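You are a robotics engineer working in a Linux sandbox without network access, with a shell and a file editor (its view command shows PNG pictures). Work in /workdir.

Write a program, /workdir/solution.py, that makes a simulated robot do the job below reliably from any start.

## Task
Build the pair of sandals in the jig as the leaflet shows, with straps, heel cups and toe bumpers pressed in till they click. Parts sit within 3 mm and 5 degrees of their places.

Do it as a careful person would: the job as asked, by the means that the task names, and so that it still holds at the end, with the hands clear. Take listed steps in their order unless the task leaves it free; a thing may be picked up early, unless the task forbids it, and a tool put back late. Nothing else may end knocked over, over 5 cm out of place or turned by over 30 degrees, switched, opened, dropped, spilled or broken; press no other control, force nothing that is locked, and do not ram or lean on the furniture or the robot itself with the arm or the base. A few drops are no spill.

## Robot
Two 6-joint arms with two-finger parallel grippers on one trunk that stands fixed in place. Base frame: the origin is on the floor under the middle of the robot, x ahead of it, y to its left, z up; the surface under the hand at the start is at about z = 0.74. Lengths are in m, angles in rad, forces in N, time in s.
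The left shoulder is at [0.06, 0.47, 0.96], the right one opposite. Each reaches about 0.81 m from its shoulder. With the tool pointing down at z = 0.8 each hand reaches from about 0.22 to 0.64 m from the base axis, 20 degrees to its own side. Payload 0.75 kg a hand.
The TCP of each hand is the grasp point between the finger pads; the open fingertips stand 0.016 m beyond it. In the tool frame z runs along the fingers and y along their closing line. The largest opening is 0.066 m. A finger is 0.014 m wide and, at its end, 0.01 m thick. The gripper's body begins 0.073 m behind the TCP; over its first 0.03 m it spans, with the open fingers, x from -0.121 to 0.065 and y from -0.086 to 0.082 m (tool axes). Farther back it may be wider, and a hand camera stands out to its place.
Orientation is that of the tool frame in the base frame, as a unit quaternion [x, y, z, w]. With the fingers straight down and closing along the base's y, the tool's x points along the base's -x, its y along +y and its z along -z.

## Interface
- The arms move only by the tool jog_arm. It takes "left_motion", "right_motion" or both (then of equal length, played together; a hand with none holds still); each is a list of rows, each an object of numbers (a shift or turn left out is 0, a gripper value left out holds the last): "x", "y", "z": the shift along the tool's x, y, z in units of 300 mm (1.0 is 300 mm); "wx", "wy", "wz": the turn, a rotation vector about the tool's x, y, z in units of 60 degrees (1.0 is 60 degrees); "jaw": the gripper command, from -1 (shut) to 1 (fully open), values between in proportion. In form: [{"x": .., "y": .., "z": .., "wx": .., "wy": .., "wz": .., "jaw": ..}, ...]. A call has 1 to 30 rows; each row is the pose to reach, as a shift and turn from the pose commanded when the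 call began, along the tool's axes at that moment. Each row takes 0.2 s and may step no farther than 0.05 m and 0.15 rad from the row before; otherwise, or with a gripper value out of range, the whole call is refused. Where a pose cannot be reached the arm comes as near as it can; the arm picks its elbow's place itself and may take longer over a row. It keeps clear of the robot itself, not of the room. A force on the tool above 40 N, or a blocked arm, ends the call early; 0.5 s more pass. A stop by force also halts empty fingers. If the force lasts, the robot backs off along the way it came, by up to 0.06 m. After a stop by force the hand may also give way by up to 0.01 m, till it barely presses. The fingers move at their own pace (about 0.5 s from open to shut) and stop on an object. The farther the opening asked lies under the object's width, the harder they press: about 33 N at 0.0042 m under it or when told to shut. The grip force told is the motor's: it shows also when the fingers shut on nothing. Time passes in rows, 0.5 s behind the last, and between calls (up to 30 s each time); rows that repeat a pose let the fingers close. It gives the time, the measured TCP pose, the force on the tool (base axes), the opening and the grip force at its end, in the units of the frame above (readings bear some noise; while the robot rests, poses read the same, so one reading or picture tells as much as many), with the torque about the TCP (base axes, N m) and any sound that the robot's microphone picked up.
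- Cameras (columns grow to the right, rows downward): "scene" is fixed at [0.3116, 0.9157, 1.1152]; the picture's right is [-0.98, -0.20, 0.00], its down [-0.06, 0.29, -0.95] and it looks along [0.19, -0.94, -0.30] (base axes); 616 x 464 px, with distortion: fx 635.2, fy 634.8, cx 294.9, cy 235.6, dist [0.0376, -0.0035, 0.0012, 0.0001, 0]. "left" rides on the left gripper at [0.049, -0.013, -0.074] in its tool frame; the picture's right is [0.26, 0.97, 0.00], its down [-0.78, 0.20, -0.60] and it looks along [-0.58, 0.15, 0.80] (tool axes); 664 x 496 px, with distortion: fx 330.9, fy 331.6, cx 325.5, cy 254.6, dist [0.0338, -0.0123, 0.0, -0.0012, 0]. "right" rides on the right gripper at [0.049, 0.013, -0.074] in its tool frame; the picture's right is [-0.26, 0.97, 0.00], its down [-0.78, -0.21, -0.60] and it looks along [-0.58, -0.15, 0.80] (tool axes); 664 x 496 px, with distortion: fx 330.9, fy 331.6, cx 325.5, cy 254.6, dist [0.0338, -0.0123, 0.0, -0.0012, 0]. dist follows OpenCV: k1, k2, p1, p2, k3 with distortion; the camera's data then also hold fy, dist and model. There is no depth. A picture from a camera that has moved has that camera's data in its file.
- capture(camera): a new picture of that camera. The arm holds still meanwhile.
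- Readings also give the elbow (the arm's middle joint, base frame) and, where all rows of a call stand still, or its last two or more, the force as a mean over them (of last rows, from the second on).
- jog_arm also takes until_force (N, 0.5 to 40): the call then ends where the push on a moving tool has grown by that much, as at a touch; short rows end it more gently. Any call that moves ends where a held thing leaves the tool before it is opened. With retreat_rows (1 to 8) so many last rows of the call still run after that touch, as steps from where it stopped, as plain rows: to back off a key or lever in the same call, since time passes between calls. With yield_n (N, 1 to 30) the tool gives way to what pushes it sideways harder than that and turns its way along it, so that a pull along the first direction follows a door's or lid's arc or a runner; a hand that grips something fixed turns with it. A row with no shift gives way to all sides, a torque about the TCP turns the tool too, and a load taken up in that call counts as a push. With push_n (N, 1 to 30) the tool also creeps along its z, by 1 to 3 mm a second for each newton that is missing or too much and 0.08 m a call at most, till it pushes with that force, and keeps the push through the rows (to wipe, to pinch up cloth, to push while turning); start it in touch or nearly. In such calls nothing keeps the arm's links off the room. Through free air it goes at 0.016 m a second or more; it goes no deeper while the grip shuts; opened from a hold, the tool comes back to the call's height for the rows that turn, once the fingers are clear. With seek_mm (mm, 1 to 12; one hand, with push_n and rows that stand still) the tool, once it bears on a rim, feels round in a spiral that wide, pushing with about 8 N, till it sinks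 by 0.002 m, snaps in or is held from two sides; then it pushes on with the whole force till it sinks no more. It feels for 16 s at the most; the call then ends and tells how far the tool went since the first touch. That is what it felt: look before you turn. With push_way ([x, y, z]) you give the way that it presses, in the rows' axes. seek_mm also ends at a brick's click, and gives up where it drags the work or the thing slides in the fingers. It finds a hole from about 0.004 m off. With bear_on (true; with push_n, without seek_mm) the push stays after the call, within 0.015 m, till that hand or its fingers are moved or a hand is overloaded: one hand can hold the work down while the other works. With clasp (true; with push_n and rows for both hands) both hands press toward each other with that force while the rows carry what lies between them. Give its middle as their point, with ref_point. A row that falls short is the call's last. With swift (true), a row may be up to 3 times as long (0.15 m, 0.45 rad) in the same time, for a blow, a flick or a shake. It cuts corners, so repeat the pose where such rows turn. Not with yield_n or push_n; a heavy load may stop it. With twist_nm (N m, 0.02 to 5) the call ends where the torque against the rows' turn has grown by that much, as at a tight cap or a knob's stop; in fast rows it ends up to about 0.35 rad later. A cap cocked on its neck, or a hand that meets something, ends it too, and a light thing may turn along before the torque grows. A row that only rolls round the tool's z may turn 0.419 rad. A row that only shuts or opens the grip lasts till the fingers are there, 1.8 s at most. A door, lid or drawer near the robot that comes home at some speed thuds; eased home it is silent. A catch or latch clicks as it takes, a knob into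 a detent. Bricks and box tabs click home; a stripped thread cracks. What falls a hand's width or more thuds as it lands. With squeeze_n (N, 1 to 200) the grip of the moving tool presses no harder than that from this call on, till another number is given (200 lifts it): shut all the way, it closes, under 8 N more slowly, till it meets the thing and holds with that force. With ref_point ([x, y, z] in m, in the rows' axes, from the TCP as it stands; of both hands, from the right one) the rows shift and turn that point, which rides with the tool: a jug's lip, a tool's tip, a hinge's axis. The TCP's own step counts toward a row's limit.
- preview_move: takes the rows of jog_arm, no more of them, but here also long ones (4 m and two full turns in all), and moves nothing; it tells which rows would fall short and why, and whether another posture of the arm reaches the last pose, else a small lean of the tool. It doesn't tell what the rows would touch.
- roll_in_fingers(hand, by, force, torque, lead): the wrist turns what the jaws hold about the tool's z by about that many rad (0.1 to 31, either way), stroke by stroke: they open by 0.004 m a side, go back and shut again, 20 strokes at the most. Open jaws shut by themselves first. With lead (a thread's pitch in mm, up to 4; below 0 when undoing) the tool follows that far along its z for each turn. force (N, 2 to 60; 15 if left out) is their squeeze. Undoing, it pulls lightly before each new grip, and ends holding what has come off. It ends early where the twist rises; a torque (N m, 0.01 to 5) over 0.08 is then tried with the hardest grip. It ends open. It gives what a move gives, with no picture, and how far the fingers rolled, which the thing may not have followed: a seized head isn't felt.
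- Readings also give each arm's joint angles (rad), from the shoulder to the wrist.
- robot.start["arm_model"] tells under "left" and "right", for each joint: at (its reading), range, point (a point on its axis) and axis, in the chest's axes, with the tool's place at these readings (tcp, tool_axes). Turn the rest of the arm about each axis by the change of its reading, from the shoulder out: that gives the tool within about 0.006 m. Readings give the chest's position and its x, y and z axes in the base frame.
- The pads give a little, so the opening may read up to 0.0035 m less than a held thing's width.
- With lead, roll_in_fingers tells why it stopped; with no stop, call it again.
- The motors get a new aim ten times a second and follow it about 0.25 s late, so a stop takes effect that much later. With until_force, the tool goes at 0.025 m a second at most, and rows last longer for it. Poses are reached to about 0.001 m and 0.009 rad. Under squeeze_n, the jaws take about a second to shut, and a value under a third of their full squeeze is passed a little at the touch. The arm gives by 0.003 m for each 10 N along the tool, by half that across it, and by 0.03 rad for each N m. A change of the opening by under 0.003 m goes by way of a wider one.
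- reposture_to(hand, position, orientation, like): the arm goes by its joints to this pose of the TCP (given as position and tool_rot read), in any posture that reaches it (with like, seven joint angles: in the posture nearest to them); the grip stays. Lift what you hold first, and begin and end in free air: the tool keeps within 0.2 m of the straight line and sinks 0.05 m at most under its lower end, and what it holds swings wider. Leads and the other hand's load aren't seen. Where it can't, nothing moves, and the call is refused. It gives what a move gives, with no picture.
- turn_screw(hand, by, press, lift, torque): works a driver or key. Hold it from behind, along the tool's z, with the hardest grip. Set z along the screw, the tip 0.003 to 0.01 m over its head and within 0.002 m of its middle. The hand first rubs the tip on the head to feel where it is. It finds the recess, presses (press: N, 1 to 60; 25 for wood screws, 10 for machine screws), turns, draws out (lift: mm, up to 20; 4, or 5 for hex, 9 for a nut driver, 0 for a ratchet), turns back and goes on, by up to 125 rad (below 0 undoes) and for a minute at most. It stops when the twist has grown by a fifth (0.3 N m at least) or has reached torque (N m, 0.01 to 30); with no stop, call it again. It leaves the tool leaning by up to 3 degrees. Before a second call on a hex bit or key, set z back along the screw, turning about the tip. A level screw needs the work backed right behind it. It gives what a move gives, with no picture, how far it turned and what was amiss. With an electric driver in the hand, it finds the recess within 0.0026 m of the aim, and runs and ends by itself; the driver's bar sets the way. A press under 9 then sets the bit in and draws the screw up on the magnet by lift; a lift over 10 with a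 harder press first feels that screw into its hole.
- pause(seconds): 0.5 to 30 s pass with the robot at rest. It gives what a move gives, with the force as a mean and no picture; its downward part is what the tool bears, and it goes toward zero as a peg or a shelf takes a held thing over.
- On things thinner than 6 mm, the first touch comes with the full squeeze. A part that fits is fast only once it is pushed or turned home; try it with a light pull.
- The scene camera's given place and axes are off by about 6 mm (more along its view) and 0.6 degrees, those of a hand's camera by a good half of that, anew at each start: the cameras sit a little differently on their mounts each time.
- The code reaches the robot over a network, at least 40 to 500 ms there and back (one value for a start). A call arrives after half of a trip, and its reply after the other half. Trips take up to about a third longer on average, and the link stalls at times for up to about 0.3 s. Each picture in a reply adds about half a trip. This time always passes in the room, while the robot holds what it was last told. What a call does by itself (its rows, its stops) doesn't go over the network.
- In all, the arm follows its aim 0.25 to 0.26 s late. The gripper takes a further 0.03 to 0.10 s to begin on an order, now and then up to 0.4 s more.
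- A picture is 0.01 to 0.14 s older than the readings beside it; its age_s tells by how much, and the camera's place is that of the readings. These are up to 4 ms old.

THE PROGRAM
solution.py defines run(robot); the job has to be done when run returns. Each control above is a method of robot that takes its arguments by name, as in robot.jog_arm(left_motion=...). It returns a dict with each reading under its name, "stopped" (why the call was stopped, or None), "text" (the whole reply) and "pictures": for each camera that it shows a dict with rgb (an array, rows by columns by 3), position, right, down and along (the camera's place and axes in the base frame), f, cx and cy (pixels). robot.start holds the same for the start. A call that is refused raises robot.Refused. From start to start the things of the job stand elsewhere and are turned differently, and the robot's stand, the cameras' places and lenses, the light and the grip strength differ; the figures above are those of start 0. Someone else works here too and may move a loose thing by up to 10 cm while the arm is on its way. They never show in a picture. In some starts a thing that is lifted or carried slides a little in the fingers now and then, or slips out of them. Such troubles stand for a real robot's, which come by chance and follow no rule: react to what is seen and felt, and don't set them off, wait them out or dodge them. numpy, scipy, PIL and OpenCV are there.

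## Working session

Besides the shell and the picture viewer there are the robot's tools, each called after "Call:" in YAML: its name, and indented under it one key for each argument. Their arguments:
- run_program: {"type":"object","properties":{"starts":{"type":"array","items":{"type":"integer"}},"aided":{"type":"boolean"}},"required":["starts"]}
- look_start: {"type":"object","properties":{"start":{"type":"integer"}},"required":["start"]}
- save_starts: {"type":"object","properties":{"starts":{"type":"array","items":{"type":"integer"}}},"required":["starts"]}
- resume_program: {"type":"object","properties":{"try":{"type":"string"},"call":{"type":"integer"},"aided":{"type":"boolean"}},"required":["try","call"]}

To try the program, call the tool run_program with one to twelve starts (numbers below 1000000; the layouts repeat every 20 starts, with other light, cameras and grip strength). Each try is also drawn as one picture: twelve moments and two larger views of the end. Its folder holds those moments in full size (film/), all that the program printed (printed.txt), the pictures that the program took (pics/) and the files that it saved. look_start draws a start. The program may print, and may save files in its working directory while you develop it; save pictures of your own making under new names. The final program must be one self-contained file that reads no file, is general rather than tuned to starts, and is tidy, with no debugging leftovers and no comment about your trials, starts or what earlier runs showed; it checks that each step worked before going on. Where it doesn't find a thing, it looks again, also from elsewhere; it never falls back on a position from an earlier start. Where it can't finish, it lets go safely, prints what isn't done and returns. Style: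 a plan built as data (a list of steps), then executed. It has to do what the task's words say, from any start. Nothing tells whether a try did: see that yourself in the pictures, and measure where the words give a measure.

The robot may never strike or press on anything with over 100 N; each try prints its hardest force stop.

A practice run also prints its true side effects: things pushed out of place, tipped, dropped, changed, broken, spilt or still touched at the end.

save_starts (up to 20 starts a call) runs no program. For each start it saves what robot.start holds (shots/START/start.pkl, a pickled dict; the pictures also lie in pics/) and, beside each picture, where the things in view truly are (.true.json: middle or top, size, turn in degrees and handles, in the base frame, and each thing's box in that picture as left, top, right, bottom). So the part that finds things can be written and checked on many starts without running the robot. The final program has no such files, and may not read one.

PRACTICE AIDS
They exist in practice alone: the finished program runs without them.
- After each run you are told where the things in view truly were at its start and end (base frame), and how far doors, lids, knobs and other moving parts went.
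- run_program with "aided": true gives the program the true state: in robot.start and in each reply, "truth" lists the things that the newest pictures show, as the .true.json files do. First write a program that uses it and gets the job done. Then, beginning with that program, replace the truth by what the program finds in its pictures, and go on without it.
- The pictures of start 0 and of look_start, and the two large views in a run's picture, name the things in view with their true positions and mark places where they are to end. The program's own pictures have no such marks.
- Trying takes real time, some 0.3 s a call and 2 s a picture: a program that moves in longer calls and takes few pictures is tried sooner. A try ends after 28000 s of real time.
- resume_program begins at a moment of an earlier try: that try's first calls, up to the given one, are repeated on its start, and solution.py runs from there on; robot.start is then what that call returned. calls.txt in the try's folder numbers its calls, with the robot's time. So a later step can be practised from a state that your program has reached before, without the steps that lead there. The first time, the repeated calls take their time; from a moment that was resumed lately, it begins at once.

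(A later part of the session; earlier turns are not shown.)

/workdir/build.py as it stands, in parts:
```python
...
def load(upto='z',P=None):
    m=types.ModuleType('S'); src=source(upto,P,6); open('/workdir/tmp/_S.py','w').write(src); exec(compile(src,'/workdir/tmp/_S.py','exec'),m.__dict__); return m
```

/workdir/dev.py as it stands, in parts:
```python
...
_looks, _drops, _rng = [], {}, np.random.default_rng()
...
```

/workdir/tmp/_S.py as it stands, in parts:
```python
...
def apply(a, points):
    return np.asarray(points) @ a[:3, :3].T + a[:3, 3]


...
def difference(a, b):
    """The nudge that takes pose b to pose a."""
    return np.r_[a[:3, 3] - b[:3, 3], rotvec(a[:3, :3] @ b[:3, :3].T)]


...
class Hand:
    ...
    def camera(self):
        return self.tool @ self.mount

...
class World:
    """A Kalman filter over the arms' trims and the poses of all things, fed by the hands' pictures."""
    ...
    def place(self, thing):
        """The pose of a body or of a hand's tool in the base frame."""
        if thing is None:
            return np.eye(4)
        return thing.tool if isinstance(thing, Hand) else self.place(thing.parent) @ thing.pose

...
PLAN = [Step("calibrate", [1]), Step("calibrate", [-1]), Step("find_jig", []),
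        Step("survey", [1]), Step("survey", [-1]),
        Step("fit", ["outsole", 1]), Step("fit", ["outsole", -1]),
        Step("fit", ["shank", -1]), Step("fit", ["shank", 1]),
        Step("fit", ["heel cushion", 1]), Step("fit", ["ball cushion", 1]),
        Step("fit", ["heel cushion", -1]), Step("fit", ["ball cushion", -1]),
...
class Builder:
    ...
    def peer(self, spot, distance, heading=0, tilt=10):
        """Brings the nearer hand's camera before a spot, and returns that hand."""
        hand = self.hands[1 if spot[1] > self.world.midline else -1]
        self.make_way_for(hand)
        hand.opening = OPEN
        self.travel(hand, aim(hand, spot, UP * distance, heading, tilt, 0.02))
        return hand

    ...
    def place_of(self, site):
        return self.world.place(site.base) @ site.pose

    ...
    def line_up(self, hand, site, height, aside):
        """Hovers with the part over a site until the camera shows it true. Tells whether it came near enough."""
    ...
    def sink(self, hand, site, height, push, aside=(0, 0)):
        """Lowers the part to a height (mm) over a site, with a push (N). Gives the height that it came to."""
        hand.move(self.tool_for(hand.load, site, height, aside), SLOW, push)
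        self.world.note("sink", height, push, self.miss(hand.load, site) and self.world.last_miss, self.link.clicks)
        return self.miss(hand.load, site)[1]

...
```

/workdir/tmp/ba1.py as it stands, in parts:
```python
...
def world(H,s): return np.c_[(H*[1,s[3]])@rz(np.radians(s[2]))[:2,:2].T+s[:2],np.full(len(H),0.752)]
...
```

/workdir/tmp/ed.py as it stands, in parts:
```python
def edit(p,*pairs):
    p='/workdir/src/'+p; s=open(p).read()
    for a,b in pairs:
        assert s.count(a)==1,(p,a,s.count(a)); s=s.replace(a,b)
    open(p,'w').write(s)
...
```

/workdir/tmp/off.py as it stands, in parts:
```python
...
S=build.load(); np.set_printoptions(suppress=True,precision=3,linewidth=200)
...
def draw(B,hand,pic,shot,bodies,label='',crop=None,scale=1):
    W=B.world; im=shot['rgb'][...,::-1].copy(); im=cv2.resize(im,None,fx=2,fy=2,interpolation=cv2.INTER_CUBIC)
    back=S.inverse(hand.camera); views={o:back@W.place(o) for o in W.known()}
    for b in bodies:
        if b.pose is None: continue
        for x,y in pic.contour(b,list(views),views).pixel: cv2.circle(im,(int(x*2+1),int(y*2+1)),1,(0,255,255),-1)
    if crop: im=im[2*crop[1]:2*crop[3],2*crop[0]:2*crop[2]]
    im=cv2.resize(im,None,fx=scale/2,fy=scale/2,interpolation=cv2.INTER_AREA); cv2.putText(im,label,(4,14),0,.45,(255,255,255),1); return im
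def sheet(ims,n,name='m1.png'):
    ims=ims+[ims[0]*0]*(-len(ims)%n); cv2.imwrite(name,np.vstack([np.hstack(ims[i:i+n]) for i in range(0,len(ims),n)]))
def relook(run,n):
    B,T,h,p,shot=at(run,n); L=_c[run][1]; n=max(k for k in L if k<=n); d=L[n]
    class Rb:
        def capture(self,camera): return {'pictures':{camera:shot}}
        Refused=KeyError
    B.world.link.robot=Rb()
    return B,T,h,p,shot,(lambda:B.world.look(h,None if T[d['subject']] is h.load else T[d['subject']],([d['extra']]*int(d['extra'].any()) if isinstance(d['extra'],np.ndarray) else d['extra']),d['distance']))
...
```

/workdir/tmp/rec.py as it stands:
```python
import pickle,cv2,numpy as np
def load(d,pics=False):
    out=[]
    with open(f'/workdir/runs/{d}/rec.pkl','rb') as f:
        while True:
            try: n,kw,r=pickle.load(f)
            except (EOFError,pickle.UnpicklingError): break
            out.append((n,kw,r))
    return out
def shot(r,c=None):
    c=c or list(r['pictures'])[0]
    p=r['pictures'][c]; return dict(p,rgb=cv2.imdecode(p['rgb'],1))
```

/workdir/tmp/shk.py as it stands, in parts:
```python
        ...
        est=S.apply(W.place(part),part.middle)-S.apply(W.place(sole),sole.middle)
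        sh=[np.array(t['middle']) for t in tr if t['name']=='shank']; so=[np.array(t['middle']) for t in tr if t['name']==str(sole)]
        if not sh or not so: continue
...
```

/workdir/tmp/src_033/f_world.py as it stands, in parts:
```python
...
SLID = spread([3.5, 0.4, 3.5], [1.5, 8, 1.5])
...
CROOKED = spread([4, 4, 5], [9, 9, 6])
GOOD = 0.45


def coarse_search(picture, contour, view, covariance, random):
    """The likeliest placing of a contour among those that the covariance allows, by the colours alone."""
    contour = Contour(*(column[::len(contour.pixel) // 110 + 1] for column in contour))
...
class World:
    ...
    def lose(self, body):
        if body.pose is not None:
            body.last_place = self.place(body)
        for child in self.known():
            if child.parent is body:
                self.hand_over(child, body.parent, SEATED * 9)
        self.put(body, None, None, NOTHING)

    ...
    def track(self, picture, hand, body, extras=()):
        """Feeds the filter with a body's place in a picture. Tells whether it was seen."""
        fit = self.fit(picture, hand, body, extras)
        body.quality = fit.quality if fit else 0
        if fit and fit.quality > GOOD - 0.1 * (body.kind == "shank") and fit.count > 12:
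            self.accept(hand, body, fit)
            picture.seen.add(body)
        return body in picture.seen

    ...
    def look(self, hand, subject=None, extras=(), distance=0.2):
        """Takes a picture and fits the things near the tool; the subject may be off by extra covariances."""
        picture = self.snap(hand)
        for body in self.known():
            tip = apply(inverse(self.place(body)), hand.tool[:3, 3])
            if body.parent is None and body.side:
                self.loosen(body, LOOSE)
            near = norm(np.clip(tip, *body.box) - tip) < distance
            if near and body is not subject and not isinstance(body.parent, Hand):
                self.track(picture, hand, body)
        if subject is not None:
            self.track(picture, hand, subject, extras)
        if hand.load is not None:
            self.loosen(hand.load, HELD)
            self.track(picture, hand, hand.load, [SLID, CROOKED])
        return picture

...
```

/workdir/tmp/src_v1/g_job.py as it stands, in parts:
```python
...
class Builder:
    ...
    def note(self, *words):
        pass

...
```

```bash
cd /workdir/tmp && sed -i "s/t\['middle'\]/t['centre']/g" shk.py && time python shk.py 029 032 033
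```

```text
029_start60 55r:[0.4, -0.5, 0.4] 70l:[1.7, -0.3, -2.2] 75l:[1.1, 0.4, -1.6] 83l:[1.1, -0.3, -0.7]
029_start61 57r:[1.2, -0.3, -0.2] 76l:[0.1, -0.8, -0.6] 79l:[1.4, 0.2, -1.4]
029_start62 59r:[0.7, 0.3, -0.0] 63r:[1.2, 0.1, -0.6] 86l:[1.0, 0.2, -1.1] 89l:[0.9, 0.9, -1.7]
029_start63 58r:[1.2, 0.5, -0.5] 74l:[0.7, -0.0, -0.8] 80l:[1.8, 0.3, -1.6]
029_start64 66r:[1.4, 0.2, -1.6] 94l:[0.2, -0.7, -0.6] 98l:[0.2, -0.6, 0.5]
029_start65 56r:[-0.1, 1.0, 0.2] 59r:[0.8, -0.9, -1.6] 75l:[1.0, 0.7, -0.4] 80l:[4.1, 1.8, -3.2]
029_start66 60r:[1.3, -1.0, -0.9] 79l:[0.4, -0.4, -0.2] 85l:[4.2, 0.5, -3.5]
029_start67 59r:[1.5, 0.5, -1.0] 76l:[1.0, 1.3, -1.7] 80l:[1.9, 1.5, -2.4]
029_start68 57r:[1.5, -0.6, -0.9] 76l:[1.0, 0.2, -0.7] 81l:[3.9, 1.4, -2.9]
029_start69 54r:[0.1, 0.8, -0.6] 73l:[0.8, 0.9, -0.4]
029_start70 67r:[2.1, -0.1, -2.0] 85l:[0.5, 0.4, -0.2] 91l:[0.5, -0.2, -0.3] 94l:[0.4, 0.5, -0.5] 104l:[3.5, 1.0, -3.4]
029_start73 59r:[0.7, -0.5, -0.2] 75l:[1.2, 0.2, -1.9]
032_start115 62r:[0.8, -0.9, -0.2] 68r:[0.7, -0.1, 0.2] 72r:[0.6, -0.4, -0.1] 95l:[0.4, -0.6, -0.4] 101l:[0.6, -0.4, -1.1]
032_start120 55r:[0.9, -1.3, -0.5] 72l:[2.9, 0.2, -2.7]
033_start74 55r:[0.5, 0.5, -0.5] 70l:[1.4, 0.5, 0.0]
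033_start75 87r:[0.7, 0.1, -0.7] 91r:[-0.1, 1.0, 1.5] 94r:[1.9, -0.3, -1.4] 111l:[1.0, 0.7, -0.9] 115l:[1.1, 0.4, -1.4]
033_start76 70r:[0.5, -0.6, -0.0] 85l:[0.6, -0.5, -1.2]
033_start77 59r:[0.3, -0.4, 0.2] 79l:[0.4, -0.3, -0.2]
033_start78 60r:[0.8, 0.2, -1.1] 77l:[1.5, -0.0, -1.4]
033_start79 106r:[1.4, 0.1, -0.5] 125l:[1.7, -0.2, -1.3]
real	0m8.232s
user	0m3.118s
sys	0m1.875s
```

```bash
cd /workdir/tmp && cat > shk2.py <<'E'
from off import *
ims=[]
for run,n in [('029_start65',75),('029_start65',80),('029_start66',85),('029_start68',81),('029_start70',104),('032_start120',72),('029_start67',80),('033_start74',70)]:
    B,T,h,p,shot,go=relook(run,n); W=B.world; part=h.load
    fit0=S.World.fit; log=[]
    def fit(self,picture,hand,body,extras):
        if body is part:
            for ex in ([],[S.SLID]):
                f=fit0(self,picture,hand,body,ex)
                log.append((round(f.quality,2),np.round(S.difference(hand.camera@f.view,self.place(body))/S.UNITS,1).tolist()))
            ims.append(draw(B,hand,picture,shot,[part],f'{run} {n} before',(220,60,440,330),1.7))
        return fit0(self,picture,hand,body,extras)
    S.World.fit=fit; go(); S.World.fit=fit0
    print(run,n,log)
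    ims.append(draw(B,h,p,shot,[part],'after',(220,60,440,330),1.7))
sheet(ims[:12],4)
E
python shk2.py
```

```text
029_start65 75 [(0.56, [0.1, -0.0, 0.0, 0.0, 0.3, -0.1]), (0.56, [0.1, -0.0, 0.0, 0.0, 0.3, -0.1])]
029_start65 80 [(0.55, [0.1, 0.1, -0.1, 0.4, -0.0, 0.0]), (0.67, [1.0, 1.0, -1.3, 3.2, -2.3, -0.4])]
029_start66 85 [(0.47, [0.1, -0.0, -0.0, 0.0, 0.1, 0.0]), (0.47, [0.1, -0.0, -0.0, 0.0, 0.1, 0.0])]
029_start68 81 [(0.53, [0.0, 0.1, -0.1, 0.3, 0.1, 0.0]), (0.53, [0.0, 0.1, -0.1, 0.3, 0.1, 0.0])]
029_start70 104 [(0.6, [0.1, -0.0, -0.1, 0.0, 0.0, 0.1]), (0.75, [3.8, 0.3, -3.5, -0.3, -1.4, 0.9])]
032_start120 72 [(0.52, [0.1, -0.0, -0.0, 0.0, 0.1, 0.1]), (0.7, [3.1, 0.9, -3.1, 0.8, -2.1, -0.4])]
029_start67 80 [(0.54, [0.0, 0.1, 0.1, 0.6, 0.1, -0.1]), (0.67, [0.6, 1.1, -0.9, 4.1, -0.7, -0.3])]
033_start74 70 [(0.59, [0.1, -0.0, 0.0, -0.0, 0.3, -0.1]), (0.59, [0.1, -0.0, 0.0, -0.0, 0.3, -0.1])]
```

View /workdir/tmp/m1.png

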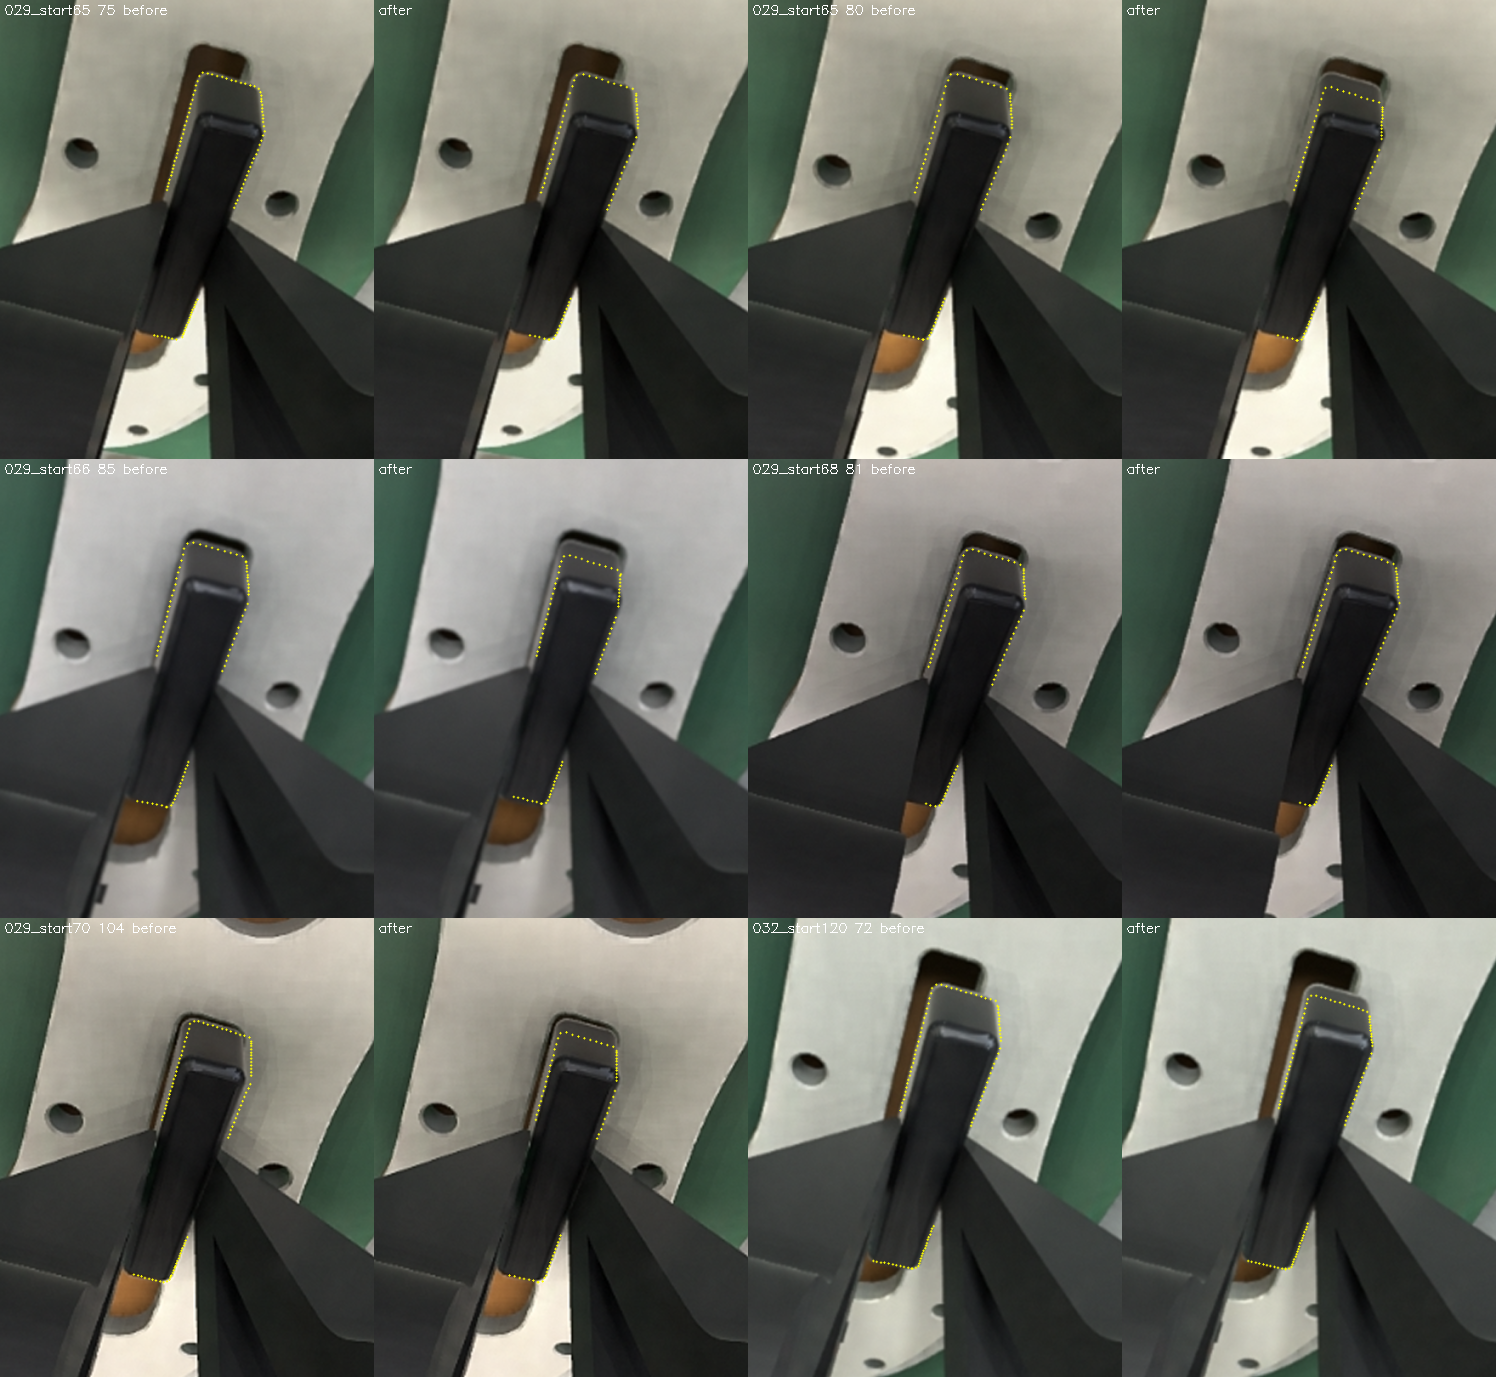

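```bash
cd /workdir && sed -n 60,137p src/b_shapes.py; sed -n 95,145p src/c_models.py
```

```text
    CELL = 0.4

    def __init__(self, outline, low, high, colour, bevel=(0, 0), holes=(), hole_bevel=0.0, axes=np.eye(3),
                 doubt=0.3, hidden=()):
        self.low, self.high, self.colour, self.axes = low, high, colour, axes
        self.bevel, self.hole_bevel, self.doubt, self.hidden = bevel, hole_bevel, doubt, hidden
        self.loops = [resampled(outline)] + [resampled(hole)[::-1] for hole in holes]
        self.normals = [unit(np.roll(loop, -2, 0) - np.roll(loop, 2, 0))[:, ::-1] * [1, -1] for loop in self.loops]
        self.box = np.array([[*self.loops[0].min(0), low], [*self.loops[0].max(0), high]])
        self.corner = self.box[0, :2] - 2
        filled = np.zeros(((self.box[1, :2] + 2 - self.corner) / self.CELL).astype(int)[::-1], np.uint8)
        cv2.fillPoly(filled, [np.int32((loop - self.corner) / self.CELL * 16) for loop in self.loops], 1, shift=4)
        self.depth_map = (cv2.distanceTransform(filled, cv2.DIST_L2, 5) - 1) * self.CELL

    def rims(self):
        """Points round the lower and the upper rim (metres, in the body's frame)."""
        loop = self.loops[0][::6]
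        return np.array([np.c_[loop, np.full(len(loop), level)] for level in (self.low, self.high)]) @ self.axes.T * MM

    def depth(self, points):
        """How far points (mm, in the prism's axes) lie inside it; negative outside."""
        cell = np.rint((points[..., :2] - self.corner) / self.CELL).astype(int)
        rows, columns = self.depth_map.shape
        side = self.depth_map[np.clip(cell[..., 1], 0, rows - 1), np.clip(cell[..., 0], 0, columns - 1)]
        under, over = self.high - points[..., 2], points[..., 2] - self.low
        return np.minimum.reduce([side, under, over, (side + under - self.bevel[1]) * 0.7,
                                  (side + over - self.bevel[0]) * 0.7])

    def hides(self, eye, points):
        """Which points the prism hides from the eye (metres, in the body's frame)."""
        eye, points = eye @ self.axes / MM, points @ self.axes / MM
        way = np.where(abs(eye - points) < 1e-9, 1e-9, eye - points)
        cuts = (self.box[:, None] - points) / way
        first, last = np.maximum(cuts.min(0).max(1), 0), np.minimum(cuts.max(0).min(1), 1)
        hit = np.flatnonzero(first < last)
        out = np.zeros(len(points), bool)
        if len(hit):
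            at = first[hit, None] + (last - first)[hit, None] * np.linspace(0.01, 0.99, 28)
            out[hit] = self.depth(points[hit, None] + at[..., None] * way[hit, None]).max(1) > 0.45
        return out

    def edges(self, eye, spacing):
        """Points along the contours that the eye sees, about spacing (mm) apart."""
        eye = eye @ self.axes / MM
        found = []

        def add(point, normal, tangent, is_hole):
            count = len(point)
            found.append((point, normal, tangent, np.full(count, is_hole),
                          np.full(count, self.doubt * (0.4 if is_hole else 1))))

        add(*np.zeros((3, 0, 3)), False)
        for number, (loop, normals) in enumerate(zip(self.loops, self.normals)):
            is_hole = number > 0
            stride = max(1, min(int(spacing / 0.25), len(loop) // 12))
            flat, wall = (np.c_[v[::stride], np.zeros(len(v[::stride]))] for v in (loop, normals))
            for name, level, sign, bevel in zip(("low", "high"), (self.low, self.high), (-1, 1), self.bevel):
                if name in self.hidden and not is_hole or is_hole and (eye[2] - level) * sign < 0:
                    continue
                bevel = self.hole_bevel if is_hole else bevel
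                sight, cap = flat + UP * level - eye, UP * sign
                a, b = np.sum(wall * sight, 1)[:, None], (sight @ cap)[:, None]
                keep = (a * b < 0)[:, 0] | is_hole
                normal = wall if is_hole else unit(abs(b) * wall + abs(a) * cap)
                point = flat + UP * level - bevel * np.where((abs(a) > abs(b)) | is_hole, wall, cap)
                add(point[keep], normal[keep], np.cross(UP, wall)[keep], is_hole)
            if not is_hole:
                facing = np.sum(normals * (loop - eye[:2]), 1) > 0
                levels = np.arange(self.low + self.bevel[0] + spacing / 2, self.high - self.bevel[1] - 0.5, spacing)
                for at in np.flatnonzero(facing != np.roll(facing, 1)):
                    normal = unit(np.r_[(loop[at] - eye[:2])[::-1] * [1, -1], 0])
                    outward, ones = normal * np.sign(normal[:2] @ normals[at]), np.ones((len(levels), 1))
                    add(np.c_[ones * loop[at], levels], ones * outward, ones * UP, False)
        point, normal, tangent, rim, doubt = (np.concatenate(column) for column in zip(*found))
        return Edges(point @ self.axes.T * MM, normal @ self.axes.T, tangent @ self.axes.T,
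                     np.full(len(point), self.colour, object), rim, doubt * MM)



def rack_place(kind, side):
    x, y = RACK_PLACES[kind]
    return pose(np.array([x, side * y, RACK[2]]) * MM)


def seat(kind, side):
    """Where a part belongs: an outsole in the jig, the others in the frame of the sole that takes them."""
    if kind == "outsole":
        place = (*NEST, 5)
    elif kind == "footbed":
        place = (0, 0, SOLE_HEIGHT)
    elif kind in POCKETS:
        place = (*POCKETS[kind], TREAD)
    else:
        place = (*np.mean(SOCKETS[kind], 0), SOLE_HEIGHT)
    return pose(np.array(place) * [MM, side * MM, MM])


class Body:
    """A rigid thing. Its pose is given in its parent: the base frame (None), another body or a hand's tool."""

    def __init__(self, kind, side, prisms):
        self.kind, self.side, self.prisms = kind, side, prisms
        self.parent, self.pose, self.slot, self.quality = None, None, None, 0
        self.last_place, self.askew = None, False
        self.rims = [prism.rims() for prism in prisms]
        self.points = np.vstack([rims.reshape(-1, 3) for rims in self.rims])
        self.box = np.array([self.points.min(0), self.points.max(0)])
        self.middle, self.radius = self.box.mean(0), norm(self.box[1] - self.box[0]) / 2
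        self.cell = np.clip(self.radius / 30, 2 * MM, 4 * MM)
        lattice = np.stack(np.meshgrid(*(np.arange(*ends, 0.6 * self.cell) for ends in self.box.T)), -1).reshape(-1, 3)
        self.solid = lattice[self.holds(lattice)]

    def __str__(self):
        return {1: "left ", -1: "right ", 0: ""}[self.side] + self.kind

    def edges(self, eye, spacing):
        return Edges(*(np.concatenate(column) for column in zip(*(p.edges(eye, spacing) for p in self.prisms))))

    def hides(self, eye, points):
        return np.any([prism.hides(eye, points) for prism in self.prisms], 0)

    def holds(self, points):
        return np.any([prism.depth(points @ prism.axes / MM) > 0 for prism in self.prisms], 0)

    def resting(self, spot, axes):
        """The pose in which the body, turned to these axes, rests with its middle over a spot."""
        return pose(spot - np.r_[(axes @ self.middle)[:2], (self.points @ axes[2]).min()], axes)
```

```bash
cd /workdir/tmp && cat > e37.py <<'E'
from ed import edit
edit('f_world.py',
("""            self.track(picture, hand, hand.load, [SLID, CROOKED])
""","""            if hand.load.kind != GLOSSY or not self.track(picture, hand, hand.load):
                self.track(picture, hand, hand.load, [SLID, CROOKED])
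"""),
("""GOOD = 0.45
""","""GOOD = 0.45

# The sides of this part mirror what is round it. Its outline fits less well, and a wrong pose may fit better.
GLOSSY = "shank"
"""),
("""(body.kind == "shank") and fit.count""","""(body.kind == GLOSSY) and fit.count"""))
E
python e37.py; cat > exp_shank.py <<'E'


del PLAN[9:]
_enter, _let_go, _mis = Builder.enter, Builder.let_go, {}
_VIEWS = [(0, 10), (0, -10), (40, 24), (80, 30), (-40, 24), (-80, 30)]


def _enter2(self, hand, site, clicking):
    name = str(hand.load)
    if hand.load.kind == "shank" and name not in _mis:
        _mis[name] = aside = [(-3.5, 0), (-3.5, 0), (3.5, 0), (-2, 3), (-2, -3), (0, 2.8), (0, -2.8)][_rng.integers(7)]
        print("   !! INJECT aside", name, aside)
        self.line_up(hand, site, site.entry + 4, aside)
        self.sink(hand, site, 5, 1.5, aside)
        return
    _enter(self, hand, site, clicking)


_put = Builder.put


def _put2(self, hand, site):
    part = hand.load
    _put(self, hand, site)
    if part.kind == "shank" and site.base is not None:
        print("   !! VIEWS", part, "accepted", part.pose is not None)
        self.world.lose(part)
        for heading, tilt in _VIEWS:
            h = self.peer(apply(self.place_of(site), part.middle), 0.06, heading, tilt)
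            self.world.look(h)
            self.world.note("view", str(part), heading, tilt)


Builder.enter, Builder.put = _enter2, _put2
_run3 = run


def run(robot):
    _mis.clear()
    _run3(robot)
E
cd .. && python mk.py exp tmp/exp_shank.py
```

```text
2085 lines
```

Call:
run_program:
  starts: [134,115,65,66,70,120,127,131]
  aided: true

```text
start 134: the program ran to its end; ended at 582 s after 259 calls; force stops 0; side effects: none; picture: runs/037_start134/film.png
truly, at the start (base frame, m): left outsole middle [0.471, 0.141, 0.746], turned -1.0 degrees; left footbed middle [0.46, 0.255, 0.746], turned 6.0 degrees; heel cushion middle [0.387, 0.351, 0.75], turned -1.0 degrees; ball cushion middle [0.476, 0.376, 0.75], turned -4.0 degrees; shank middle [0.544, 0.348, 0.747], turned -2.0 degrees; right outsole middle [0.489, -0.232, 0.746], turned -5.0 degrees; right footbed middle [0.477, -0.334, 0.746], turned -2.0 degrees; heel cushion middle [0.42, -0.465, 0.75], turned -28.0 degrees; ball cushion middle [0.475, -0.485, 0.75], turned -36.0 degrees; shank middle [0.577, -0.47, 0.747], turned -11.0 degrees; heel cup middle [0.64, -0.007, 0.77], turned 0.0 degrees; toe bumper middle [0.64, 0.076, 0.762], turned 0.0 degrees; instep strap middle [0.64, 0.159, 0.777], turned 0.0 degrees; middle strap middle [0.64, 0.242, 0.772], turned 0.0 degrees; toe strap middle [0.64, 0.325, 0.768], turned 0.0 degrees; heel cup middle [0.64, -0.093, 0.77], turned 0.0 degrees
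truly, at the end (base frame, m): left outsole middle [0.464, 0.01, 0.751], turned 0.0 degrees; left footbed middle [0.46, 0.255, 0.746], turned 6.0 degrees; heel cushion middle [0.387, 0.351, 0.75], turned -1.0 degrees; ball cushion middle [0.476, 0.376, 0.75], turned -4.0 degrees; shank middle [0.449, 0.012, 0.757], turned 0.0 degrees; right outsole middle [0.465, -0.11, 0.751], turned 0.0 degrees; right footbed middle [0.477, -0.334, 0.746], turned -2.0 degrees; heel cushion middle [0.42, -0.465, 0.75], turned -28.0 degrees; ball cushion middle [0.475, -0.485, 0.75], turned -36.0 degrees; shank middle [0.45, -0.112, 0.757], turned -1.0 degrees; heel cup middle [0.64, -0.007, 0.77], turned 0.0 degrees; toe bumper middle [0.64, 0.076, 0.762], turned 0.0 degrees; instep strap middle [0.64, 0.159, 0.777], turned 0.0 degrees; middle strap middle [0.64, 0.242, 0.772], turned 0.0 degrees; toe strap middle [0.64, 0.325, 0.768], turned 0.0 degrees; heel cup middle [0.64, -0.093, 0.77], turned 0.0 degrees
Both sandals are built.
calls 259 pics 89 real 642 cpu 150

start 115: the program ran to its end; ended at 579 s after 284 calls; force stops 0; side effects: none; picture: runs/037_start115/film.png
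truly, at the start (base frame, m): left outsole middle [0.481, 0.135, 0.746], turned -7.0 degrees; left footbed middle [0.501, 0.25, 0.746], turned 0.0 degrees; heel cushion middle [0.349, 0.36, 0.75], turned -21.0 degrees; ball cushion middle [0.429, 0.375, 0.75], turned 10.0 degrees; shank middle [0.566, 0.378, 0.747], turned 30.0 degrees; right outsole middle [0.492, -0.249, 0.746], turned 6.0 degrees; right footbed middle [0.501, -0.368, 0.746], turned 1.0 degrees; heel cushion middle [0.361, -0.403, 0.75], turned 30.0 degrees; ball cushion middle [0.444, -0.471, 0.75], turned -4.0 degrees; shank middle [0.531, -0.442, 0.747], turned -29.0 degrees; heel cup middle [0.64, -0.007, 0.77], turned 0.0 degrees; toe bumper middle [0.64, 0.076, 0.762], turned 0.0 degrees; instep strap middle [0.64, 0.159, 0.777], turned 0.0 degrees; middle strap middle [0.64, 0.242, 0.772], turned 0.0 degrees; toe strap middle [0.64, 0.325, 0.768], turned 0.0 degrees; heel cup middle [0.64, -0.093, 0.77], turned 0.0 degrees
truly, at the end (base frame, m): left outsole middle [0.465, 0.01, 0.751], turned 0.0 degrees; left footbed middle [0.501, 0.25, 0.746], turned 0.0 degrees; heel cushion middle [0.349, 0.36, 0.75], turned -21.0 degrees; ball cushion middle [0.429, 0.375, 0.75], turned 10.0 degrees; shank middle [0.449, 0.013, 0.757], turned 0.0 degrees; right outsole middle [0.464, -0.11, 0.751], turned 0.0 degrees; right footbed middle [0.501, -0.368, 0.746], turned 1.0 degrees; heel cushion middle [0.361, -0.403, 0.75], turned 30.0 degrees; ball cushion middle [0.444, -0.471, 0.75], turned -4.0 degrees; shank middle [0.449, -0.112, 0.757], turned 0.0 degrees; heel cup middle [0.64, -0.007, 0.77], turned 0.0 degrees; toe bumper middle [0.64, 0.076, 0.762], turned 0.0 degrees; instep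 strap middle [0.64, 0.159, 0.777], turned 0.0 degrees; middle strap middle [0.64, 0.242, 0.772], turned 0.0 degrees; toe strap middle [0.64, 0.325, 0.768], turned 0.0 degrees; heel cup middle [0.64, -0.093, 0.77], turned 0.0 degrees
Trouble: the right outsole slipped from the fingers. Trouble: the right shank does not go into the right outsole. Both sandals are built.
calls 284 pics 90 real 623 cpu 108

start 65: the program ran to its end; ended at 356 s after 172 calls; force stops 0; side effects: none; picture: runs/037_start65/film.png
truly, at the start (base frame, m): left outsole middle [0.505, 0.134, 0.746], turned 5.0 degrees; left footbed middle [0.428, 0.262, 0.746], turned -4.0 degrees; heel cushion middle [0.47, 0.394, 0.75], turned 30.0 degrees; ball cushion middle [0.459, 0.344, 0.75], turned 7.0 degrees; shank middle [0.573, 0.373, 0.747], turned -25.0 degrees; right outsole middle [0.475, -0.237, 0.746], turned 7.0 degrees; right footbed middle [0.449, -0.364, 0.746], turned -1.0 degrees; heel cushion middle [0.44, -0.492, 0.75], turned -12.0 degrees; ball cushion middle [0.431, -0.434, 0.75], turned -28.0 degrees; shank middle [0.553, -0.467, 0.747], turned 14.0 degrees; heel cup middle [0.64, -0.007, 0.77], turned 0.0 degrees; toe bumper middle [0.64, 0.076, 0.762], turned 0.0 degrees; instep strap middle [0.64, 0.159, 0.777], turned 0.0 degrees; middle strap middle [0.64, 0.242, 0.772], turned 0.0 degrees; toe strap middle [0.64, 0.325, 0.768], turned 0.0 degrees; heel cup middle [0.64, -0.093, 0.77], turned 0.0 degrees
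truly, at the end (base frame, m): left outsole middle [0.464, 0.009, 0.751], turned 0.0 degrees; left footbed middle [0.428, 0.262, 0.746], turned -4.0 degrees; heel cushion middle [0.47, 0.394, 0.75], turned 30.0 degrees; ball cushion middle [0.459, 0.344, 0.75], turned 7.0 degrees; shank middle [0.448, 0.012, 0.757], turned 0.0 degrees; right outsole middle [0.465, -0.11, 0.751], turned 0.0 degrees; right footbed middle [0.449, -0.364, 0.746], turned -1.0 degrees; heel cushion middle [0.44, -0.492, 0.75], turned -12.0 degrees; ball cushion middle [0.431, -0.434, 0.75], turned -28.0 degrees; shank middle [0.449, -0.112, 0.757], turned 0.0 degrees; heel cup middle [0.64, -0.007, 0.77], turned 0.0 degrees; toe bumper middle [0.64, 0.076, 0.762], turned 0.0 degrees; instep strap middle [0.64, 0.159, 0.777], turned 0.0 degrees; middle strap middle [0.64, 0.242, 0.772], turned 0.0 degrees; toe strap middle [0.64, 0.325, 0.768], turned 0.0 degrees; heel cup middle [0.64, -0.093, 0.77], turned 0.0 degrees
Both sandals are built.
calls 172 pics 60 real 393 cpu 71

start 66: the program ran to its end; ended at 537 s after 248 calls; force stops 0; side effects: none; picture: runs/037_start66/film.png
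truly, at the start (base frame, m): left outsole middle [0.429, 0.13, 0.746], turned -1.0 degrees; left footbed middle [0.458, 0.257, 0.746], turned -10.0 degrees; heel cushion middle [0.354, 0.383, 0.75], turned -20.0 degrees; ball cushion middle [0.424, 0.341, 0.75], turned -4.0 degrees; shank middle [0.483, 0.336, 0.747], turned -10.0 degrees; right outsole middle [0.458, -0.247, 0.746], turned 6.0 degrees; right footbed middle [0.459, -0.367, 0.746], turned 1.0 degrees; heel cushion middle [0.378, -0.457, 0.75], turned 15.0 degrees; ball cushion middle [0.441, -0.483, 0.75], turned -20.0 degrees; shank middle [0.463, -0.435, 0.747], turned -7.0 degrees; heel cup middle [0.64, -0.007, 0.77], turned 0.0 degrees; toe bumper middle [0.64, 0.076, 0.762], turned 0.0 degrees; instep strap middle [0.64, 0.159, 0.777], turned 0.0 degrees; middle strap middle [0.64, 0.242, 0.772], turned 0.0 degrees; toe strap middle [0.64, 0.325, 0.768], turned 0.0 degrees; heel cup middle [0.64, -0.093, 0.77], turned 0.0 degrees
truly, at the end (base frame, m): left outsole middle [0.464, 0.009, 0.751], turned 0.0 degrees; left footbed middle [0.458, 0.257, 0.746], turned -10.0 degrees; heel cushion middle [0.354, 0.383, 0.75], turned -20.0 degrees; ball cushion middle [0.424, 0.341, 0.75], turned -4.0 degrees; shank middle [0.448, 0.012, 0.757], turned 0.0 degrees; right outsole middle [0.464, -0.11, 0.751], turned 0.0 degrees; right footbed middle [0.459, -0.367, 0.746], turned 1.0 degrees; heel cushion middle [0.378, -0.457, 0.75], turned 15.0 degrees; ball cushion middle [0.441, -0.483, 0.75], turned -20.0 degrees; shank middle [0.448, -0.112, 0.757], turned 0.0 degrees; heel cup middle [0.64, -0.007, 0.77], turned 0.0 degrees; toe bumper middle [0.64, 0.076, 0.762], turned 0.0 degrees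; instep strap middle [0.64, 0.159, 0.777], turned 0.0 degrees; middle strap middle [0.64, 0.242, 0.772], turned 0.0 degrees; toe strap middle [0.64, 0.325, 0.768], turned 0.0 degrees; heel cup middle [0.64, -0.093, 0.77], turned 0.0 degrees
Both sandals are built.
calls 248 pics 88 real 634 cpu 149

start 70: the program ran to its end; ended at 524 s after 255 calls; force stops 0; side effects: none; picture: runs/037_start70/film.png
truly, at the start (base frame, m): left outsole middle [0.511, 0.129, 0.746], turned 3.0 degrees; left footbed middle [0.48, 0.259, 0.746], turned 7.0 degrees; heel cushion middle [0.455, 0.357, 0.75], turned 4.0 degrees; ball cushion middle [0.501, 0.388, 0.75], turned -25.0 degrees; shank middle [0.585, 0.375, 0.747], turned 18.0 degrees; right outsole middle [0.433, -0.226, 0.746], turned -4.0 degrees; right footbed middle [0.451, -0.369, 0.746], turned 2.0 degrees; heel cushion middle [0.431, -0.47, 0.75], turned 5.0 degrees; ball cushion middle [0.539, -0.479, 0.75], turned 11.0 degrees; shank middle [0.482, -0.48, 0.747], turned 29.0 degrees; heel cup middle [0.64, -0.007, 0.77], turned 0.0 degrees; toe bumper middle [0.64, 0.076, 0.762], turned 0.0 degrees; instep strap middle [0.64, 0.159, 0.777], turned 0.0 degrees; middle strap middle [0.64, 0.242, 0.772], turned 0.0 degrees; toe strap middle [0.64, 0.325, 0.768], turned 0.0 degrees; heel cup middle [0.64, -0.093, 0.77], turned 0.0 degrees
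truly, at the end (base frame, m): left outsole middle [0.465, 0.009, 0.751], turned 0.0 degrees; left footbed middle [0.48, 0.259, 0.746], turned 7.0 degrees; heel cushion middle [0.455, 0.357, 0.75], turned 4.0 degrees; ball cushion middle [0.501, 0.388, 0.75], turned -25.0 degrees; shank middle [0.45, 0.011, 0.757], turned 0.0 degrees; right outsole middle [0.465, -0.11, 0.751], turned 0.0 degrees; right footbed middle [0.451, -0.369, 0.746], turned 2.0 degrees; heel cushion middle [0.431, -0.47, 0.75], turned 5.0 degrees; ball cushion middle [0.539, -0.479, 0.75], turned 11.0 degrees; shank middle [0.45, -0.112, 0.757], turned 0.0 degrees; heel cup middle [0.64, -0.007, 0.77], turned 0.0 degrees; toe bumper middle [0.64, 0.076, 0.762], turned 0.0 degrees; instep strap middle [0.64, 0.159, 0.777], turned 0.0 degrees; middle strap middle [0.64, 0.242, 0.772], turned 0.0 degrees; toe strap middle [0.64, 0.325, 0.768], turned 0.0 degrees; heel cup middle [0.64, -0.093, 0.77], turned 0.0 degrees
Trouble: the right outsole slipped from the fingers. Both sandals are built.
calls 255 pics 86 real 561 cpu 101

start 120: the program ran to its end; ended at 485 s after 225 calls; force stops 0; side effects: none; picture: runs/037_start120/film.png
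truly, at the start (base frame, m): left outsole middle [0.487, 0.14, 0.746], turned -4.0 degrees; left footbed middle [0.445, 0.25, 0.746], turned -10.0 degrees; heel cushion middle [0.517, 0.38, 0.75], turned 15.0 degrees; ball cushion middle [0.579, 0.366, 0.75], turned 7.0 degrees; shank middle [0.464, 0.372, 0.747], turned -29.0 degrees; right outsole middle [0.482, -0.233, 0.746], turned -4.0 degrees; right footbed middle [0.48, -0.358, 0.746], turned 10.0 degrees; heel cushion middle [0.343, -0.425, 0.75], turned 29.0 degrees; ball cushion middle [0.455, -0.483, 0.75], turned 1.0 degrees; shank middle [0.467, -0.441, 0.747], turned 24.0 degrees; heel cup middle [0.64, -0.007, 0.77], turned 0.0 degrees; toe bumper middle [0.64, 0.076, 0.762], turned 0.0 degrees; instep strap middle [0.64, 0.159, 0.777], turned 0.0 degrees; middle strap middle [0.64, 0.242, 0.772], turned 0.0 degrees; toe strap middle [0.64, 0.325, 0.768], turned 0.0 degrees; heel cup middle [0.64, -0.093, 0.77], turned 0.0 degrees
truly, at the end (base frame, m): left outsole middle [0.465, 0.009, 0.751], turned 0.0 degrees; left footbed middle [0.445, 0.25, 0.746], turned -10.0 degrees; heel cushion middle [0.517, 0.38, 0.75], turned 15.0 degrees; ball cushion middle [0.579, 0.366, 0.75], turned 7.0 degrees; shank middle [0.449, 0.011, 0.757], turned 0.0 degrees; right outsole middle [0.464, -0.111, 0.751], turned 0.0 degrees; right footbed middle [0.48, -0.358, 0.746], turned 10.0 degrees; heel cushion middle [0.343, -0.425, 0.75], turned 29.0 degrees; ball cushion middle [0.455, -0.483, 0.75], turned 1.0 degrees; shank middle [0.448, -0.113, 0.757], turned 0.0 degrees; heel cup middle [0.64, -0.007, 0.77], turned 0.0 degrees; toe bumper middle [0.64, 0.076, 0.762], turned 0.0 degrees; instep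 strap middle [0.64, 0.159, 0.777], turned 0.0 degrees; middle strap middle [0.64, 0.242, 0.772], turned 0.0 degrees; toe strap middle [0.64, 0.325, 0.768], turned 0.0 degrees; heel cup middle [0.64, -0.093, 0.77], turned 0.0 degrees
Trouble: the right outsole slipped from the fingers. Both sandals are built.
calls 225 pics 79 real 533 cpu 96

start 127: the program ran to its end; ended at 647 s after 274 calls; force stops 0; side effects: none; picture: runs/037_start127/film.png
truly, at the start (base frame, m): left outsole middle [0.469, 0.154, 0.746], turned 2.0 degrees; left footbed middle [0.444, 0.272, 0.746], turned -2.0 degrees; heel cushion middle [0.38, 0.354, 0.75], turned 39.0 degrees; ball cushion middle [0.452, 0.356, 0.75], turned -20.0 degrees; shank middle [0.558, 0.369, 0.747], turned -18.0 degrees; right outsole middle [0.5, -0.239, 0.746], turned 8.0 degrees; right footbed middle [0.426, -0.35, 0.746], turned 3.0 degrees; heel cushion middle [0.365, -0.44, 0.75], turned 24.0 degrees; ball cushion middle [0.501, -0.48, 0.75], turned -36.0 degrees; shank middle [0.589, -0.435, 0.747], turned 23.0 degrees; heel cup middle [0.64, -0.007, 0.77], turned 0.0 degrees; toe bumper middle [0.64, 0.076, 0.762], turned 0.0 degrees; instep strap middle [0.64, 0.159, 0.777], turned 0.0 degrees; middle strap middle [0.64, 0.242, 0.772], turned 0.0 degrees; toe strap middle [0.64, 0.325, 0.768], turned 0.0 degrees; heel cup middle [0.64, -0.093, 0.77], turned 0.0 degrees
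truly, at the end (base frame, m): left outsole middle [0.464, 0.01, 0.751], turned 0.0 degrees; left footbed middle [0.444, 0.272, 0.746], turned -2.0 degrees; heel cushion middle [0.38, 0.354, 0.75], turned 39.0 degrees; ball cushion middle [0.452, 0.356, 0.75], turned -20.0 degrees; shank middle [0.448, 0.013, 0.757], turned -1.0 degrees; right outsole middle [0.465, -0.11, 0.751], turned 0.0 degrees; right footbed middle [0.426, -0.35, 0.746], turned 3.0 degrees; heel cushion middle [0.365, -0.44, 0.75], turned 24.0 degrees; ball cushion middle [0.501, -0.48, 0.75], turned -36.0 degrees; shank middle [0.449, -0.113, 0.757], turned 0.0 degrees; heel cup middle [0.64, -0.007, 0.77], turned 0.0 degrees; toe bumper middle [0.64, 0.076, 0.762], turned 0.0 degrees; instep strap middle [0.64, 0.159, 0.777], turned 0.0 degrees; middle strap middle [0.64, 0.242, 0.772], turned 0.0 degrees; toe strap middle [0.64, 0.325, 0.768], turned 0.0 degrees; heel cup middle [0.64, -0.093, 0.77], turned 0.0 degrees
Both sandals are built.
calls 274 pics 87 real 697 cpu 174

start 131: the program ran to its end; ended at 634 s after 287 calls; force stops 0; side effects: none; picture: runs/037_start131/film.png
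truly, at the start (base frame, m): left outsole middle [0.423, 0.144, 0.746], turned -1.0 degrees; left footbed middle [0.442, 0.237, 0.746], turned -1.0 degrees; heel cushion middle [0.482, 0.393, 0.75], turned 12.0 degrees; ball cushion middle [0.439, 0.303, 0.75], turned 10.0 degrees; shank middle [0.544, 0.31, 0.747], turned 19.0 degrees; right outsole middle [0.502, -0.23, 0.746], turned 8.0 degrees; right footbed middle [0.444, -0.375, 0.746], turned -1.0 degrees; heel cushion middle [0.403, -0.483, 0.75], turned -21.0 degrees; ball cushion middle [0.498, -0.488, 0.75], turned 6.0 degrees; shank middle [0.59, -0.364, 0.747], turned -34.0 degrees; heel cup middle [0.64, -0.007, 0.77], turned 0.0 degrees; toe bumper middle [0.64, 0.076, 0.762], turned 0.0 degrees; instep strap middle [0.64, 0.159, 0.777], turned 0.0 degrees; middle strap middle [0.64, 0.242, 0.772], turned 0.0 degrees; toe strap middle [0.64, 0.325, 0.768], turned 0.0 degrees; heel cup middle [0.64, -0.093, 0.77], turned 0.0 degrees
truly, at the end (base frame, m): left outsole middle [0.464, 0.01, 0.751], turned 0.0 degrees; left footbed middle [0.442, 0.237, 0.746], turned -1.0 degrees; heel cushion middle [0.482, 0.393, 0.75], turned 12.0 degrees; ball cushion middle [0.439, 0.303, 0.75], turned 10.0 degrees; shank middle [0.449, 0.012, 0.757], turned 0.0 degrees; right outsole middle [0.465, -0.109, 0.751], turned 0.0 degrees; right footbed middle [0.444, -0.375, 0.746], turned -1.0 degrees; heel cushion middle [0.403, -0.483, 0.75], turned -21.0 degrees; ball cushion middle [0.498, -0.488, 0.75], turned 6.0 degrees; shank middle [0.448, -0.112, 0.757], turned 0.0 degrees; heel cup middle [0.64, -0.007, 0.77], turned 0.0 degrees; toe bumper middle [0.64, 0.076, 0.762], turned 0.0 degrees; instep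 strap middle [0.64, 0.159, 0.777], turned 0.0 degrees; middle strap middle [0.64, 0.242, 0.772], turned 0.0 degrees; toe strap middle [0.64, 0.325, 0.768], turned 0.0 degrees; heel cup middle [0.64, -0.093, 0.77], turned 0.0 degrees
Both sandals are built.
calls 287 pics 94 real 629 cpu 114
```

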